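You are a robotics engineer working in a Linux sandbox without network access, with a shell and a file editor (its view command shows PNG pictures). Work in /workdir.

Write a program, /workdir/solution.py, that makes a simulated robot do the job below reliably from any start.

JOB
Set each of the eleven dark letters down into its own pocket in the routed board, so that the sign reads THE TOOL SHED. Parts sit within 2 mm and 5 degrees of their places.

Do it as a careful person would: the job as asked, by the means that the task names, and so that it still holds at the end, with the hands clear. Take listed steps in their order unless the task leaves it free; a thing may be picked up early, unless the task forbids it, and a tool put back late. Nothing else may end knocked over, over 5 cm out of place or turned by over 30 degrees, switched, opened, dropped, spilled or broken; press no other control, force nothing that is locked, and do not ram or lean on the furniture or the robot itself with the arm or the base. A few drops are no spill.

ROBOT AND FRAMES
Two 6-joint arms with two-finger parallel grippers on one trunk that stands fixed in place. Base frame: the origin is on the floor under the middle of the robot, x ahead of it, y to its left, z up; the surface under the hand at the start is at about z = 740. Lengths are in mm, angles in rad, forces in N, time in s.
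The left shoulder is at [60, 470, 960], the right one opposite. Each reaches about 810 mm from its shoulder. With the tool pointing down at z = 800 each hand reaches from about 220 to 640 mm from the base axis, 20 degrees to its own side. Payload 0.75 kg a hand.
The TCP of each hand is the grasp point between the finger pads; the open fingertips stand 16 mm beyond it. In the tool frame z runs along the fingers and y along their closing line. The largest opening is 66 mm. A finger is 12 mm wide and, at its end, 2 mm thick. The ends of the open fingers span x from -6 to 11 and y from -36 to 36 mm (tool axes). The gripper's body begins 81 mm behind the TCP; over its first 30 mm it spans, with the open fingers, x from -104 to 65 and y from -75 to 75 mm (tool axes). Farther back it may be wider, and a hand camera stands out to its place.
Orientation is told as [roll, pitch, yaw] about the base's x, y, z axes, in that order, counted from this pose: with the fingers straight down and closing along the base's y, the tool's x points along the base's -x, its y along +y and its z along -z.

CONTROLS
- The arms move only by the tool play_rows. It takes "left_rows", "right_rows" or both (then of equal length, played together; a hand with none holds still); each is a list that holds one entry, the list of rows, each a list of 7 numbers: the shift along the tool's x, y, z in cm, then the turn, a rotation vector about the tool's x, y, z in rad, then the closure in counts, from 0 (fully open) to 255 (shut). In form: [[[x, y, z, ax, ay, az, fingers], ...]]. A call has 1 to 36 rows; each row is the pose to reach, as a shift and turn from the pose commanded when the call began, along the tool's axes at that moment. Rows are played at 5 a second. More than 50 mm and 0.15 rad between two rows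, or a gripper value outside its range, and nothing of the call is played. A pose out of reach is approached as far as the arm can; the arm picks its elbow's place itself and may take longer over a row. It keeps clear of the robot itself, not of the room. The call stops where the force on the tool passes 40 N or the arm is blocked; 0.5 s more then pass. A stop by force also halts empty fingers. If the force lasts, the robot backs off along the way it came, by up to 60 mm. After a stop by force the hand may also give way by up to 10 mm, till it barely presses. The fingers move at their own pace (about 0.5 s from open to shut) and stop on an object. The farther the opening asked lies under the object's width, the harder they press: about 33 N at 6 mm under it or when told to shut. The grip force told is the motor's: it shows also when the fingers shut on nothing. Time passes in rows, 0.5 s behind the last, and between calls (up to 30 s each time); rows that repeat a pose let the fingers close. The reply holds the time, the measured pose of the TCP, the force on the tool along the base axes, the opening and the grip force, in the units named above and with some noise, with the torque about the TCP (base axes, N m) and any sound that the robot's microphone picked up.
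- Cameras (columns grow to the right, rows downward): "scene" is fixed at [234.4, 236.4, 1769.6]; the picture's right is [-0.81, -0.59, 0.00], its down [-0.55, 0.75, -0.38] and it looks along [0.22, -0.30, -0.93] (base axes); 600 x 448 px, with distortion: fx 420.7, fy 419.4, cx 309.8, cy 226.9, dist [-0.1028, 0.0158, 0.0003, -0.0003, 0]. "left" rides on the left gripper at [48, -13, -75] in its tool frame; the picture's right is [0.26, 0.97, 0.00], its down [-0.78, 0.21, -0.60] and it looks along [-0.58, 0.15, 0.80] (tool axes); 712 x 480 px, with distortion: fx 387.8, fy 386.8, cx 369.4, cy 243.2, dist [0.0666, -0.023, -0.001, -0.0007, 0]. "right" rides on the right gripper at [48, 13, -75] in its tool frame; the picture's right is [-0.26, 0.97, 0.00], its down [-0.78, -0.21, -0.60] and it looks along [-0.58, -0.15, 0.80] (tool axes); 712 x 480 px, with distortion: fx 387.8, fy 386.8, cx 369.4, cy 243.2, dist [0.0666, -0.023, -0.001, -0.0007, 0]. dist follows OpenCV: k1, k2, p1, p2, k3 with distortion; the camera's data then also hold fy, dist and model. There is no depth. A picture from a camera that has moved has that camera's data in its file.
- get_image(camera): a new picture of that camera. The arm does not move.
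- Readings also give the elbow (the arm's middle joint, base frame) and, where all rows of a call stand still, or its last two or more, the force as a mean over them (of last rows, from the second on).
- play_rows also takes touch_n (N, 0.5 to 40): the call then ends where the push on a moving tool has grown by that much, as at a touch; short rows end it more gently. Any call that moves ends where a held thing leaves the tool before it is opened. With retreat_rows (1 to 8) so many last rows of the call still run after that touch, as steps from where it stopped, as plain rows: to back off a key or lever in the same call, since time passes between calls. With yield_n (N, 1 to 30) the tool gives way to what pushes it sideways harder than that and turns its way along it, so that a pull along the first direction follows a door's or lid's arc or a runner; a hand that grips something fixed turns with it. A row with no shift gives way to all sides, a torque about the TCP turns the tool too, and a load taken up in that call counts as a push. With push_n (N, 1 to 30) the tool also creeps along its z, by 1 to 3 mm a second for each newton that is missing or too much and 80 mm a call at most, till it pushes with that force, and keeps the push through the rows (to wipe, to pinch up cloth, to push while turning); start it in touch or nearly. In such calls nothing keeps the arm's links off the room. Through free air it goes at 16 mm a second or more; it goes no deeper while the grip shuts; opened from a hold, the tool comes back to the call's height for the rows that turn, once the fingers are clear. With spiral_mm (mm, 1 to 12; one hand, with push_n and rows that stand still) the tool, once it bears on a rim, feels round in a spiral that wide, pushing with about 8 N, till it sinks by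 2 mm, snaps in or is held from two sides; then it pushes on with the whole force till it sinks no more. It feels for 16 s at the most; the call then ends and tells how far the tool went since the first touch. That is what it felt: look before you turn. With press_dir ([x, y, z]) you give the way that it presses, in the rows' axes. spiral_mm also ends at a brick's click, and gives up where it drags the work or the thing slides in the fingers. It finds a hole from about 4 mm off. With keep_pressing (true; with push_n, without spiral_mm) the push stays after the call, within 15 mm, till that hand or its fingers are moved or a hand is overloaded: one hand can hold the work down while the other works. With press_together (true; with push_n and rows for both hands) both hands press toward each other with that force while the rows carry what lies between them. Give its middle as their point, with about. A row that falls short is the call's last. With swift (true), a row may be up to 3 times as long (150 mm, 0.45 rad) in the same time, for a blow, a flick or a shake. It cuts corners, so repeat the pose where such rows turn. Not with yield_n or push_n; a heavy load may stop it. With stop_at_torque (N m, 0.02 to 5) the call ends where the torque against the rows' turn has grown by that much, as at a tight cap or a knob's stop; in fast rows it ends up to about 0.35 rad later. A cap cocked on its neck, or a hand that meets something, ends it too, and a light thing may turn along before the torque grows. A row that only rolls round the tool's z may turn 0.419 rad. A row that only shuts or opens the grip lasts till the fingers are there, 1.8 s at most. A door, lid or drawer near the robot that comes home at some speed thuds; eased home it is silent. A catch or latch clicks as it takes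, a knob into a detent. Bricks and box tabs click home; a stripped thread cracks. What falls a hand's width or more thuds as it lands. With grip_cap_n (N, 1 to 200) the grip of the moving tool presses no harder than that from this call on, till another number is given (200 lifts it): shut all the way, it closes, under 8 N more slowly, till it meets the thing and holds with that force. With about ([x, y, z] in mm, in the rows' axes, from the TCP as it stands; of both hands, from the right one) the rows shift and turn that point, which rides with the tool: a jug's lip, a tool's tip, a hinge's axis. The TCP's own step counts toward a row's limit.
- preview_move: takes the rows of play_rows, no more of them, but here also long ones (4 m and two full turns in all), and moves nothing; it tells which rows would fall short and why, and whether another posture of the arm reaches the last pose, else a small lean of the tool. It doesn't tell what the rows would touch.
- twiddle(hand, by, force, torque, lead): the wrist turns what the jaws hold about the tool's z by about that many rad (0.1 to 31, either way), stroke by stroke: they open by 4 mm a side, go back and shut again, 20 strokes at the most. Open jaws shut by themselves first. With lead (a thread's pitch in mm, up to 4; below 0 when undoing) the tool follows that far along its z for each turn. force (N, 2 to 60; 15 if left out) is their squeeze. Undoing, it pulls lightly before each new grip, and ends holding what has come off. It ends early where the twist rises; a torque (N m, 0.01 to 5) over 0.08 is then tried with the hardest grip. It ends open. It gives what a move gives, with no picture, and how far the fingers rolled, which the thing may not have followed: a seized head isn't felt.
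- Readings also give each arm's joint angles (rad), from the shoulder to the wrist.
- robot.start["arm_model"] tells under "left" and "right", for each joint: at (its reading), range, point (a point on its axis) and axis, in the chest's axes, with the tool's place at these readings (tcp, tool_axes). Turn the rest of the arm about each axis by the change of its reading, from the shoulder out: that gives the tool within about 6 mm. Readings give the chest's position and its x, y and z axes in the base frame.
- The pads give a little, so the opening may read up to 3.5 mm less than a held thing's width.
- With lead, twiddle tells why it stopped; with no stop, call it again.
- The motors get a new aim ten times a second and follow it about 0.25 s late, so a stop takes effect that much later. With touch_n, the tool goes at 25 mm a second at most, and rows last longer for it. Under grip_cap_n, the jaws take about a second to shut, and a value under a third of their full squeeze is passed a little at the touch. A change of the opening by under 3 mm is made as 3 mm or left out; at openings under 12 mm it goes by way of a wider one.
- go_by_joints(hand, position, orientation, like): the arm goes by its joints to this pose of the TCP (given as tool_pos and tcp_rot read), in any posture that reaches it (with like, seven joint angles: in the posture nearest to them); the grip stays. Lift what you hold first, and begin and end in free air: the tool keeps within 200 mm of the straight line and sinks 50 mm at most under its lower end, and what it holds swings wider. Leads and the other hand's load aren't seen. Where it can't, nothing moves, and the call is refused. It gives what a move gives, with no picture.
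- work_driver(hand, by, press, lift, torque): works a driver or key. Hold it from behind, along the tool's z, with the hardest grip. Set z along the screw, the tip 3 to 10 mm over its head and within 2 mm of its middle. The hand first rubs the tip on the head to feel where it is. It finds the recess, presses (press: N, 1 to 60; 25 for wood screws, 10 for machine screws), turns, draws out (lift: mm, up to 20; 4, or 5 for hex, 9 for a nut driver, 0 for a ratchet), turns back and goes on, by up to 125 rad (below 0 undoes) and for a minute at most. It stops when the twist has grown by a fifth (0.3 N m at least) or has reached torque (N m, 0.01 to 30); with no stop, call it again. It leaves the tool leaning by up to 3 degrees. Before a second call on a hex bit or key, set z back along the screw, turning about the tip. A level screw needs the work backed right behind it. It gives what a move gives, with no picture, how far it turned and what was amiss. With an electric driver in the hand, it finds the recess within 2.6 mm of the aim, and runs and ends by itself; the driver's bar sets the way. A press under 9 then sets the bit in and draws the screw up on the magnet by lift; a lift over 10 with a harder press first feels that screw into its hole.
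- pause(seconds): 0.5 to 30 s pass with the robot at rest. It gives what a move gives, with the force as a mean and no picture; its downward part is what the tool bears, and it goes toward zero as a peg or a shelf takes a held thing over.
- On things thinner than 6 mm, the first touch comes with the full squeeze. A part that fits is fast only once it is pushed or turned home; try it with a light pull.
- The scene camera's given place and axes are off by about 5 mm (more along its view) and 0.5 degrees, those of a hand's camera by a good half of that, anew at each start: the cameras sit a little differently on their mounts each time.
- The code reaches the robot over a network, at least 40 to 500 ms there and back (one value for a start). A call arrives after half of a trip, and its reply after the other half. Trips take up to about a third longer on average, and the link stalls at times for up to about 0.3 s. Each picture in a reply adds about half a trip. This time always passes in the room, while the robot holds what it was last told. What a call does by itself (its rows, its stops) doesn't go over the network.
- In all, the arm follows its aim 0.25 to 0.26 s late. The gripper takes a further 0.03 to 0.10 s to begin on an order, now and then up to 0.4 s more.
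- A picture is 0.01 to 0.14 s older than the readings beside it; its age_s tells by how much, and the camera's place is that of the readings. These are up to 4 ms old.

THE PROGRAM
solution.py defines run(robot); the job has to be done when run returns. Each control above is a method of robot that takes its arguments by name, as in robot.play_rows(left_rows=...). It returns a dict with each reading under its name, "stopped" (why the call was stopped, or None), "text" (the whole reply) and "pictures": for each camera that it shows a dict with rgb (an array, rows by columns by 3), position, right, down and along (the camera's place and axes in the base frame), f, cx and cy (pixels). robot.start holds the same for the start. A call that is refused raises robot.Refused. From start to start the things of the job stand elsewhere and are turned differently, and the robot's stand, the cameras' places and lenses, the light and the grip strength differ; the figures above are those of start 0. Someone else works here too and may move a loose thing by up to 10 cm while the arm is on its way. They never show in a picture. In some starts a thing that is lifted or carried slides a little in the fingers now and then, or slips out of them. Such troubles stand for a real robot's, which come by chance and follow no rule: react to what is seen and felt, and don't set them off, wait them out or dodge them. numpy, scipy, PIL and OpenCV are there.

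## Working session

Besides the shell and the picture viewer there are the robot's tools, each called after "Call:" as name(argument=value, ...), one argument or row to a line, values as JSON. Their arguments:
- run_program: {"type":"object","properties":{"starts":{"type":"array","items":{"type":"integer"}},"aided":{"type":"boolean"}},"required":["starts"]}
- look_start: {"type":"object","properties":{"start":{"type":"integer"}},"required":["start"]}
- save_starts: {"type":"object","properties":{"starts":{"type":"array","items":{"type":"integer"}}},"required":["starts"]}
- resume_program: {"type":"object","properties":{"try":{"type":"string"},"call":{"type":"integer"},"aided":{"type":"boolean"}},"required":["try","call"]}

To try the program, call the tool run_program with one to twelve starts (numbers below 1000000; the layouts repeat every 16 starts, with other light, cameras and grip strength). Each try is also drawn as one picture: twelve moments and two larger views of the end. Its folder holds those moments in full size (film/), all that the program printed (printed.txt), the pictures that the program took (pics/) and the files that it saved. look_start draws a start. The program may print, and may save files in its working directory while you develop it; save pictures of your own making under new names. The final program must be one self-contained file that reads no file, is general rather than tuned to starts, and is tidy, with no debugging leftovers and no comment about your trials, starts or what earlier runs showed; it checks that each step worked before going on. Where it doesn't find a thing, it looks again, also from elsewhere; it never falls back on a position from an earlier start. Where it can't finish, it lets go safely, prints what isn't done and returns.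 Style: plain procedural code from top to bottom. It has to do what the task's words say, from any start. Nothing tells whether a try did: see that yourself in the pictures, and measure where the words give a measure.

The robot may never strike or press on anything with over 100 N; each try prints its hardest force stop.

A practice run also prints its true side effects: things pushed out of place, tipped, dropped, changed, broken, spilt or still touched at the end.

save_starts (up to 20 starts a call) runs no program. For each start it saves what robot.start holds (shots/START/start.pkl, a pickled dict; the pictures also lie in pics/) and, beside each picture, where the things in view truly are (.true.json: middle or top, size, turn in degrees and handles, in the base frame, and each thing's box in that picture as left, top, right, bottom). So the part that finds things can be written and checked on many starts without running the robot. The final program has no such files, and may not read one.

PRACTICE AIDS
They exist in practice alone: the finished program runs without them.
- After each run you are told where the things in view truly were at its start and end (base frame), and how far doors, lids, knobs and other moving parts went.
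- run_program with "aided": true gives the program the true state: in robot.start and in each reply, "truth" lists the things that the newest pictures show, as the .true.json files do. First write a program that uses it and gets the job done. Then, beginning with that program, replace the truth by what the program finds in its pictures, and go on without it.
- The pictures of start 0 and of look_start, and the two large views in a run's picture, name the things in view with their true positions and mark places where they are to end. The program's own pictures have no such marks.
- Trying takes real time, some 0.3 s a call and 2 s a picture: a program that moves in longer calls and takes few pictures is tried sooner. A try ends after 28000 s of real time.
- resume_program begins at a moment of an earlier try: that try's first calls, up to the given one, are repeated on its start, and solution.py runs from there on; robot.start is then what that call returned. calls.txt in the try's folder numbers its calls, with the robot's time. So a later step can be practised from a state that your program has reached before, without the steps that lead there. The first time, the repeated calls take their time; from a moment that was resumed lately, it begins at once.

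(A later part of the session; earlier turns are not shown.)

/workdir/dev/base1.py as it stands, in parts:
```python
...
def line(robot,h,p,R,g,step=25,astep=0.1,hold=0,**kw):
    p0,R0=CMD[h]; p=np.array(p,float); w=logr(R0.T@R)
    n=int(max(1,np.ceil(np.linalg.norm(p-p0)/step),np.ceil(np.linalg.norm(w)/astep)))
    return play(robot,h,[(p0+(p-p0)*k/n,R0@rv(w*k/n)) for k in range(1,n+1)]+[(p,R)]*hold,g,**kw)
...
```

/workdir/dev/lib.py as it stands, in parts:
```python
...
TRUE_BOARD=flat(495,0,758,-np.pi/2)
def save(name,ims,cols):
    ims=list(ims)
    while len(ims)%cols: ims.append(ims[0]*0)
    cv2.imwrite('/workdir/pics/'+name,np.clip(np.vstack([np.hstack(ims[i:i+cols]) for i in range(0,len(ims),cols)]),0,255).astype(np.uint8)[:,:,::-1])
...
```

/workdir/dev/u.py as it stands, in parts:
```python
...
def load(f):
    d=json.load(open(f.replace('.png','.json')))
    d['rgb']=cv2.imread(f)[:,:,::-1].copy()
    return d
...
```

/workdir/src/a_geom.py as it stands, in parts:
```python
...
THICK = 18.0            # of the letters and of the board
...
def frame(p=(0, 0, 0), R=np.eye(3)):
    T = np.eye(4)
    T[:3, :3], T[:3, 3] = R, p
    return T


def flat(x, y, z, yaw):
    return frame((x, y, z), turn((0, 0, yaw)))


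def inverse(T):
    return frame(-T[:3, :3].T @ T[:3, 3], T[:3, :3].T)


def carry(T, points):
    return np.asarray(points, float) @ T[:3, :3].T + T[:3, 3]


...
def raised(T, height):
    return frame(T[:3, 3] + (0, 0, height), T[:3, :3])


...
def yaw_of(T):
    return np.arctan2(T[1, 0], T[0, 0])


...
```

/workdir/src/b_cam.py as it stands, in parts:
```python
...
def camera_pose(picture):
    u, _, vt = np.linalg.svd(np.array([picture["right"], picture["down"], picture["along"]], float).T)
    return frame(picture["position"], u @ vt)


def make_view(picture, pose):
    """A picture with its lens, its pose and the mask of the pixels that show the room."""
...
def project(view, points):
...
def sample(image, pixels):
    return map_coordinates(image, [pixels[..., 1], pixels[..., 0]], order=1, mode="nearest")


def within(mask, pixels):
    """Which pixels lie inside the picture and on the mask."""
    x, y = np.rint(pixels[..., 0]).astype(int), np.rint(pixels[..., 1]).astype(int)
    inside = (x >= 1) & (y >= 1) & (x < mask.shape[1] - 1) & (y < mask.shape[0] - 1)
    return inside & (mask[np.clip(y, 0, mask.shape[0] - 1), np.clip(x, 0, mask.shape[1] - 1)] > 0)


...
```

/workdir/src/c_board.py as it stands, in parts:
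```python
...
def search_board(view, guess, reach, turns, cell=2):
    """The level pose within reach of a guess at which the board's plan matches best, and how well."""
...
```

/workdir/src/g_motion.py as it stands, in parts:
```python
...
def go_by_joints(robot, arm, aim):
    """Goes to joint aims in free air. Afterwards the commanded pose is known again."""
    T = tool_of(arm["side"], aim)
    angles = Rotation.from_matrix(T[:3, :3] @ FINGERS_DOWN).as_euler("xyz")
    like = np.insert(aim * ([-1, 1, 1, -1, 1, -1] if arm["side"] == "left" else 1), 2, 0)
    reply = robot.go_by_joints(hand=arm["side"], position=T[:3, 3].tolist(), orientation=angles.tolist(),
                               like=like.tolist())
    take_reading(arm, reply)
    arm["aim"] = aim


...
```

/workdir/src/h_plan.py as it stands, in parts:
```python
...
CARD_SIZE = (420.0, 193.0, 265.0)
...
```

```bash
cd /workdir/dev; cat > q2.py <<'E'
from lib import *
ims=[]
for s in (0,3,4,5,7,8,10,12,14,15):
    L=pickle.load(open(f'/workdir/runs/013_start{s}/log.pkl','rb'))
    for tag,p in [('start',L[0][2]['pictures']['scene'])]+[(kw['camera'],r['pictures'][kw['camera']]) for n,kw,r in L if n=='get_image']:
        v=make_view(p,camera_pose(p)); t=time.time()
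        b,sc=search_board(v,flat(480,0,758,0),260,np.radians(np.arange(0,360,3)),4)
        b2,sc2=search_board(v,b,10,np.radians(np.arange(-3,3.1,0.5)),2)
        # rival
        r=search_board(v,b2@flat(0,0,0,np.pi),200,np.radians(np.arange(-150,151,3)),4)[1]
        print(s,tag,b2[:3,3],'%.1f'%np.degrees(yaw_of(b2)),'%.2f %.2f rival %.2f  %.1fs'%(sc,sc2,r,time.time()-t))
        if tag!='start' and s in (0,4,14): ims.append(cv2.resize(v['rgb'],(600,420)))
save('q2.png',ims,3)
E
python3 q2.py
```

```text
0 start [500.  -8. 758.] -90.0 0.50 0.57 rival 0.22  0.7s
0 scene [500.  -8. 758.] -90.0 0.76 0.89 rival 0.34  0.7s
0 right [299.32  50.5  758.  ] -90.0 0.48 0.44 rival 0.46  0.7s
0 left [306. -22. 758.] -90.0 0.54 0.48 rival 0.47  0.7s
3 start [492.   2. 758.] -90.0 0.56 0.69 rival 0.26  0.8s
3 scene [492.   2. 758.] -90.0 0.74 0.89 rival 0.32  0.8s
3 right [306.  60. 758.] -90.0 0.55 0.48 rival 0.50  0.7s
3 left [ 287.17 -200.17  758.  ] -92.5 0.48 0.46 rival 0.48  0.7s
4 start [502.   -23.98 758.  ] -89.5 0.54 0.58 rival 0.27  0.7s
4 scene [502. -24. 758.] -90.0 0.44 0.48 rival 0.29  0.7s
4 right [294. 140. 758.] -90.0 0.51 0.43 rival 0.45  0.7s
4 left [ 300.54 -129.64  758.  ] -89.0 0.53 0.48 rival 0.47  0.8s
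5 start [498.     8.02 758.  ] -89.5 0.49 0.53 rival 0.26  0.7s
5 scene [498.     8.02 758.  ] -89.5 0.61 0.72 rival 0.32  0.7s
5 right [304.48 127.38 758.  ] -92.5 0.54 0.47 rival 0.47  0.7s
5 left [ 249.44 -176.95  758.  ] -18.5 0.44 0.47 rival 0.46  0.7s
7 start [492.   6. 758.] -90.0 0.49 0.60 rival 0.23  0.7s
7 scene [492.   6. 758.] -90.0 0.74 0.91 rival 0.34  0.7s
7 right [313.26  77.84 758.  ] -96.5 0.57 0.49 rival 0.45  0.7s
7 left [ 290. -100.  758.] -90.0 0.54 0.46 rival 0.50  0.7s
8 start [490.   4. 758.] -90.0 0.47 0.55 rival 0.28  0.7s
8 scene [490.   4. 758.] -90.0 0.44 0.48 rival 0.31  0.8s
8 right [305.39  69.27 758.  ] -92.0 0.55 0.47 rival 0.44  0.8s
8 left [299.61  35.49 758.  ] -93.0 0.52 0.47 rival 0.46  0.8s
10 start [494.02  10.02 758.  ] -89.5 0.25 0.24 rival 0.18  0.7s
10 scene [492.  12. 758.] -90.0 0.66 0.74 rival 0.33  0.7s
10 right [304.98 -14.83 758.  ] -92.0 0.50 0.46 rival 0.47  0.7s
10 left [ 300.33 -125.65  758.  ] -89.0 0.56 0.49 rival 0.48  0.8s
12 start [512. -14. 758.] -90.0 0.65 0.66 rival 0.33  0.8s
12 scene [514. -16. 758.] -90.0 0.56 0.56 rival 0.33  0.8s
12 right [494.     4.02 758.  ] -89.5 0.55 0.64 rival 0.41  0.8s
12 left [ 295.96 -127.97  758.  ] -89.5 0.53 0.48 rival 0.46  0.8s
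14 start [506.  -6. 758.] -90.0 0.62 0.68 rival 0.32  0.8s
14 scene [506.  -6. 758.] -90.0 0.55 0.62 rival 0.36  0.8s
14 right [306.    63.97 758.  ] -91.0 0.55 0.47 rival 0.44  0.8s
14 left [302.66 -17.3  758.  ] -87.0 0.45 0.41 rival 0.42  0.8s
15 start [494.  -6. 758.] -90.0 0.53 0.63 rival 0.28  0.8s
15 scene [494.  -6. 758.] -90.0 0.75 0.91 rival 0.33  0.7s
15 right [310.1   67.95 758.  ] -91.5 0.56 0.47 rival 0.43  0.7s
15 left [310.75  54.   758.  ] -95.5 0.50 0.47 rival 0.47  0.7s
```

View /workdir/pics/q2.png

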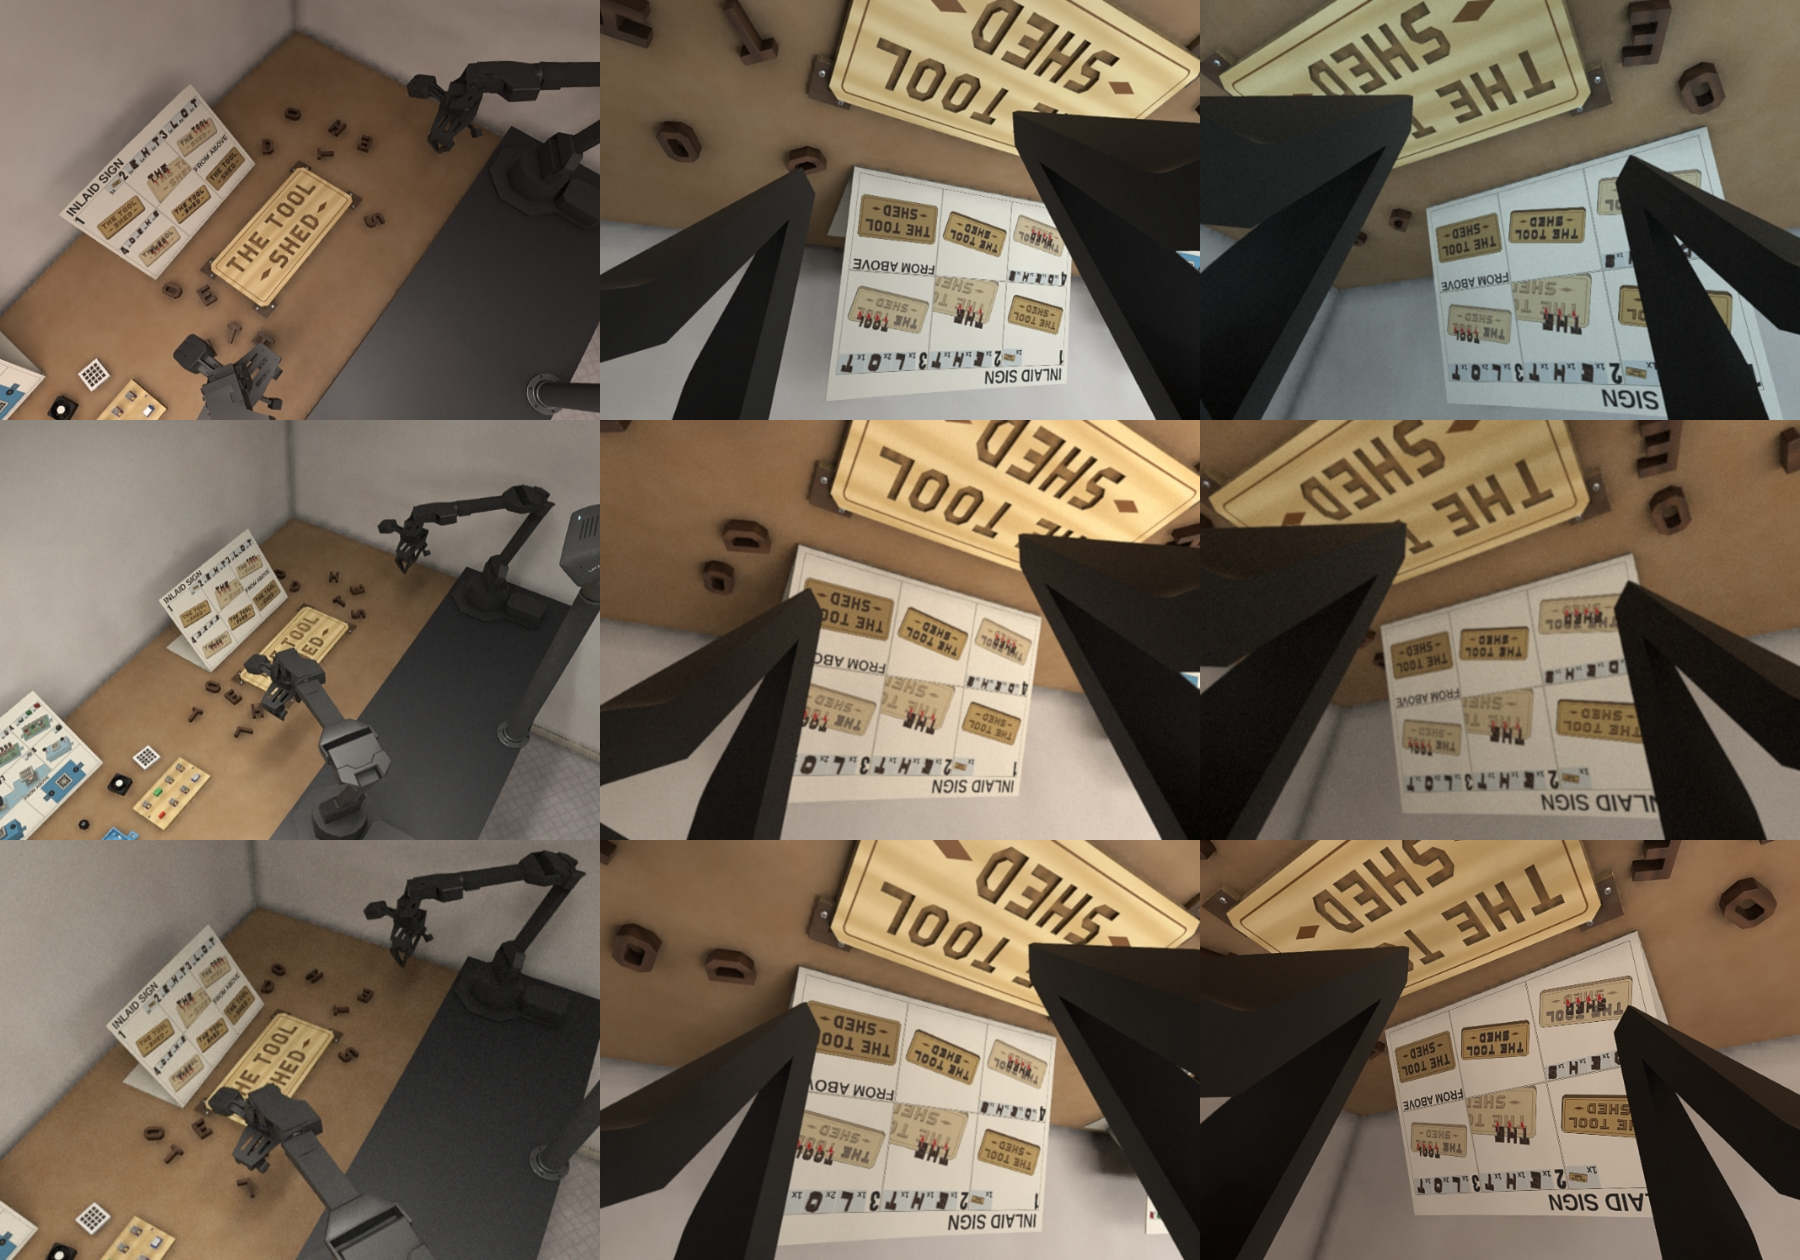

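```bash
cd /workdir/dev; cat > q3.py <<'E'
from lib import *
for s in range(16):
    st=pickle.load(open(f'/workdir/shots/{s}/start.pkl','rb')); p=st['pictures']['scene']; print(s,np.array(p['position']),'%.0f'%p['f'],p['rgb'].shape,st['chest position'] if 'chest position' in st else '')
ims=[]
for s in (0,4,8):
    L=pickle.load(open(f'/workdir/runs/013_start{s}/log.pkl','rb')); p=[r for n,kw,r in L if n=='get_image'][0]['pictures']['scene']
    v=make_view(p,camera_pose(p)); b=search_board(v,flat(480,0,758,0),260,np.radians(np.arange(0,360,3)),4)[0]; v['pose']=TRUE_BOARD@inverse(b)@v['pose']
    y,x=np.meshgrid(np.arange(800,-900,-2.),np.arange(1100,100,-2.)); px=project(v,np.stack([x,y,0*x+740],-1))
    im=cv2.remap(v['rgb'],px.astype(np.float32),None,cv2.INTER_LINEAR)
    for yy in range(-800,801,200): cv2.line(im,((800-yy)//2,0),((800-yy)//2,500),(0,255,0),1); cv2.putText(im,str(yy),((800-yy)//2,12),0,0.4,(0,255,0))
    for xx in range(200,1101,200): cv2.line(im,(0,(1100-xx)//2),(850,(1100-xx)//2),(0,255,0),1); cv2.putText(im,str(xx),(0,(1100-xx)//2),0,0.4,(0,255,0))
    ims.append(im)
save('q3.png',ims,2)
E
python3 q3.py
```

```text
0 [ 234.4  236.4 1769.6] 421 (448, 600, 3) [0.0, -0.2, 960.0]
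1 [ 289.5  715.7 1539.1] 420 (448, 600, 3) [-0.0, -0.0, 959.9]
2 [-208.7  926.6 2185.4] 560 (448, 600, 3) [0.1, -0.1, 960.0]
3 [ 252.1  260.5 1809.5] 390 (448, 600, 3) [0.0, -0.1, 960.2]
4 [-147.6  907.7 2153.1] 560 (448, 600, 3) [-0.1, 0.1, 960.0]
5 [-185.   786.4 2255. ] 560 (448, 600, 3) [0.0, -0.1, 960.2]
6 [ 155.8 -347.8 2125.4] 558 (448, 600, 3) [-0.1, 0.0, 960.0]
7 [ 235.1   42.  1795.2] 491 (448, 600, 3) [-0.1, 0.0, 959.9]
8 [-138.9  966.8 2254.7] 560 (448, 600, 3) [-0.1, 0.0, 960.2]
9 [ 247.5  759.7 1511.3] 444 (448, 600, 3) [-0.1, 0.1, 960.0]
10 [ 145.2 -490.1 1638.8] 449 (448, 600, 3) [0.1, 0.1, 960.0]
11 [-279.2  887.9 2228.5] 560 (448, 600, 3) [-0.1, 0.1, 959.9]
12 [ -18.1  987.7 2262.8] 560 (448, 600, 3) [-0.0, 0.0, 960.0]
13 [ 223.9  787.2 1378.6] 477 (448, 600, 3) [0.0, -0.1, 960.1]
14 [  15.7  695.4 1917.3] 545 (448, 600, 3) [-0.0, -0.1, 960.0]
15 [ 210.7  101.8 1816.3] 447 (448, 600, 3) [0.0, 0.2, 960.0]
```

View /workdir/pics/q3.png

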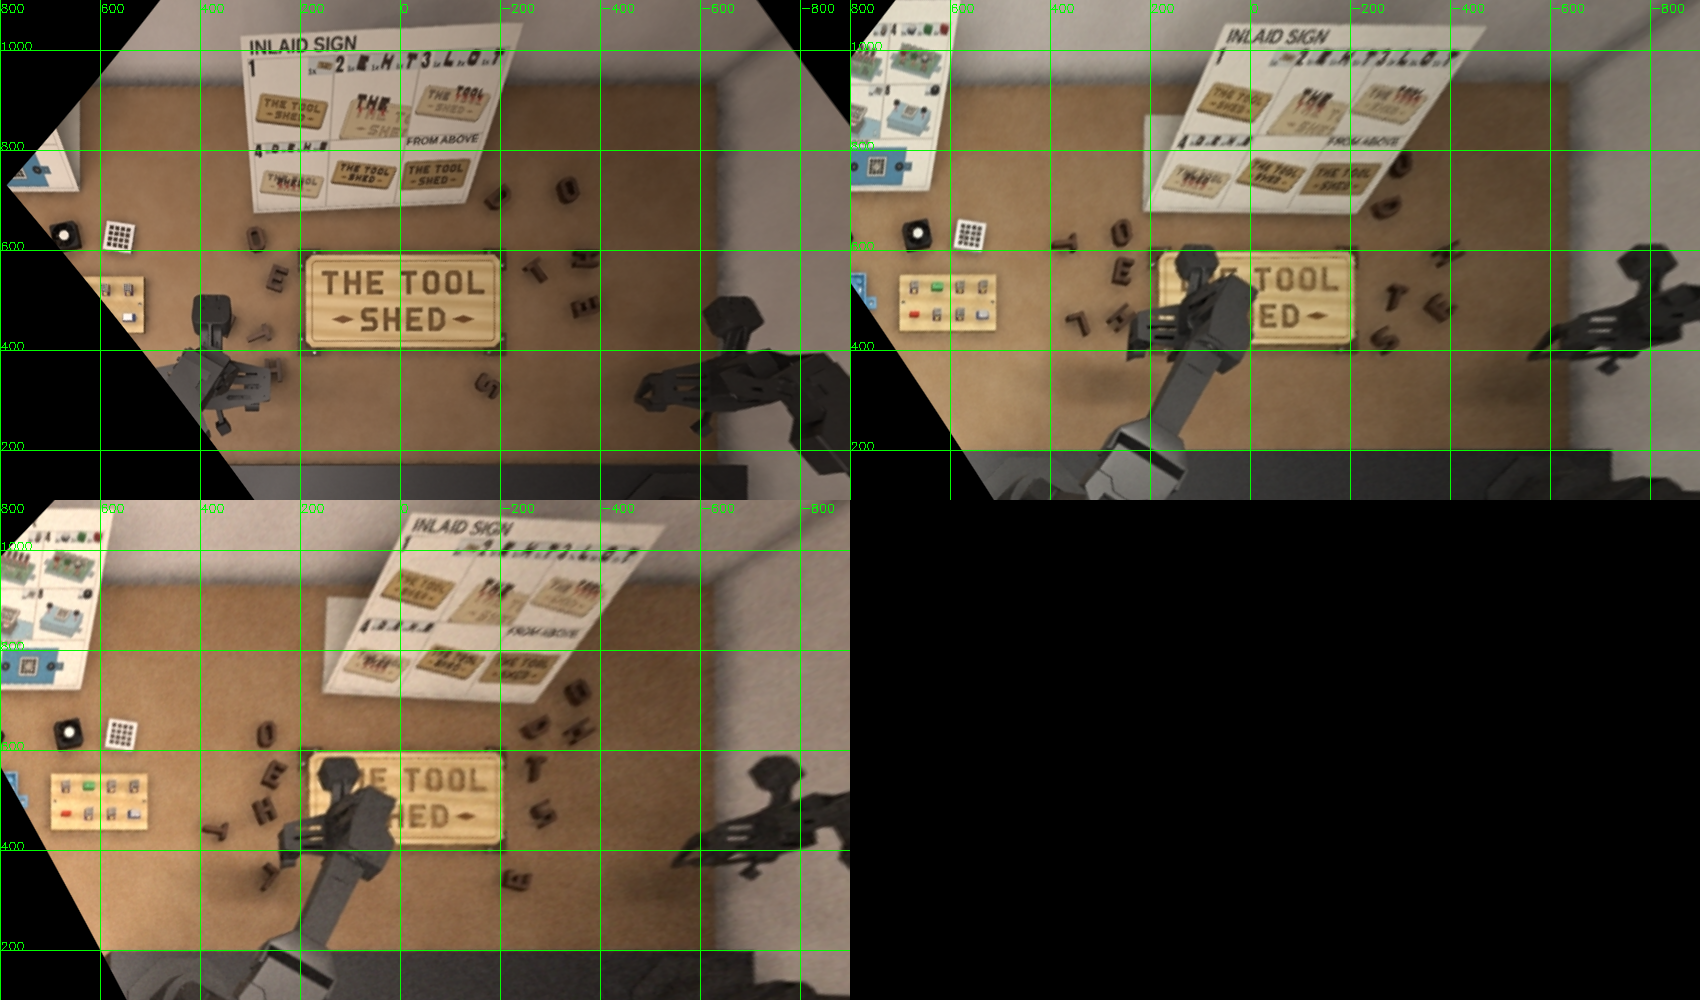

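```bash
cd /workdir/dev; cat > q4.py <<'E'
from lib import *
def locate_card(board, views):
    u, v = np.meshgrid(np.arange(-450, 451, 3.0), np.arange(96, 340, 3.0))
    best, card = 0.0, None
    for angle in np.radians(np.arange(-20, 21)):
        pose, step = raised(board, -THICK) @ flat(0, 0, 0, angle), 0
        for view in views:
            pixels = project(view, carry(pose, np.stack([u, v, 0 * u], -1)))
            blue, seen = np.log(sample(view["rgb"][..., 2], pixels) + 5), within(view["free"], pixels)
            step = np.maximum(step, np.clip(blue[4:] - blue[:-4], 0, 0.7) * seen[4:] * seen[:-4])
        along = cv2.blur(step, (int(CARD_SIZE[0] / 3) | 1, 3), borderType=cv2.BORDER_CONSTANT)
        _, score, _, (i, j) = cv2.minMaxLoc(along)
        if score > best:
            best, card = score, pose @ frame((u[0, i], v[j + 2, 0], 0))
    return card,best
T={0:(779,88,-87),3:(798,22,-95),4:(767,3,-91),5:(794,-22,-84),7:(768,1,-93),8:(797,-58,-93),10:(786,-32,-89),12:(791,29,-95),14:(735,7,-88),15:(757,5,-83)}
for s in T:
    L=pickle.load(open(f'/workdir/runs/013_start{s}/log.pkl','rb')); p=[r for n,kw,r in L if n=='get_image'][0]['pictures']['scene']
    v=make_view(p,camera_pose(p)); b=search_board(v,flat(480,0,758,0),260,np.radians(np.arange(0,360,3)),4)[0]; b=search_board(v,b,10,np.radians(np.arange(-3,3.1,0.5)),2)[0]
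    t=time.time(); c,sc=locate_card(b,[v]); c=TRUE_BOARD@inverse(b)@c
    tr=flat(T[s][0],T[s][1],740,np.radians(T[s][2]))@frame((0,-96.5,0)); d=inverse(tr)@c
    print(s,'%.2f'%sc,d[:3,3],'%.1f'%np.degrees(yaw_of(d)),'%.1fs'%(time.time()-t))
for s in range(16):
    p=pickle.load(open(f'/workdir/shots/{s}/start.pkl','rb'))['pictures']['scene']
    v=make_view(p,camera_pose(p)); b=search_board(v,flat(480,0,758,0),260,np.radians(np.arange(0,360,3)),4)[0]; b,s2=search_board(v,b,10,np.radians(np.arange(-3,3.1,0.5)),2)
    c,sc=locate_card(b,[v]); c=TRUE_BOARD@inverse(b)@c; print(s,b[:2,3],'%.2f'%s2,'card %.2f'%sc,c[:2,3],'%.0f'%np.degrees(yaw_of(c)))
E
python3 q4.py
```

```text
0 0.69 [1.38 1.56 0.  ] -1.0 0.1s
3 0.69 [3.32 0.57 0.  ] 0.0 0.1s
4 0.69 [4.75 1.59 0.  ] 0.0 0.1s
5 0.69 [3.87 2.44 0.  ] 0.0 0.1s
7 0.70 [0.29 0.93 0.  ] 0.0 0.1s
8 0.69 [5.88 1.88 0.  ] 0.0 0.1s
10 0.69 [-4.07  4.1   0.  ] -0.0 0.1s
12 0.68 [6.69 5.15 0.  ] 0.0 0.1s
14 0.70 [4.62 3.4  0.  ] -0.0 0.1s
15 0.69 [3.03 3.84 0.  ] 0.0 0.1s
0 [500.  -8.] 0.57 card 0.69 [682.97  81.95] -87
1 [500. -10.] 0.87 card 0.69 [699.76 -69.11] -95
2 [476.  12.] 0.66 card 0.69 [687.  21.] -90
3 [492.   2.] 0.69 card 0.69 [702.15  27.05] -95
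4 [502.   -23.98] 0.58 card 0.69 [672.03  -0.09] -91
5 [498.     8.02] 0.53 card 0.69 [700.86 -35.68] -84
6 [500. -14.] 0.62 card 0.70 [684.62 -12.73] -82
7 [492.   6.] 0.60 card 0.70 [672.54   5.72] -93
8 [490.   4.] 0.55 card 0.69 [702.2  -58.92] -93
9 [498. -14.] 0.80 card 0.70 [714.2  116.63] -87
10 [494.02  10.02] 0.24 card 0.53 [690. -30.] -90
11 [504.   2.] 0.43 card 0.55 [679.6  -89.79] -89
12 [512. -14.] 0.66 card 0.69 [699.42  30.3 ] -95
13 [496. -12.] 0.87 card 0.70 [708.7   38.28] -91
14 [506.  -6.] 0.68 card 0.70 [642.12  -0.87] -88
15 [494.  -6.] 0.63 card 0.69 [665.4  -9.3] -83
```

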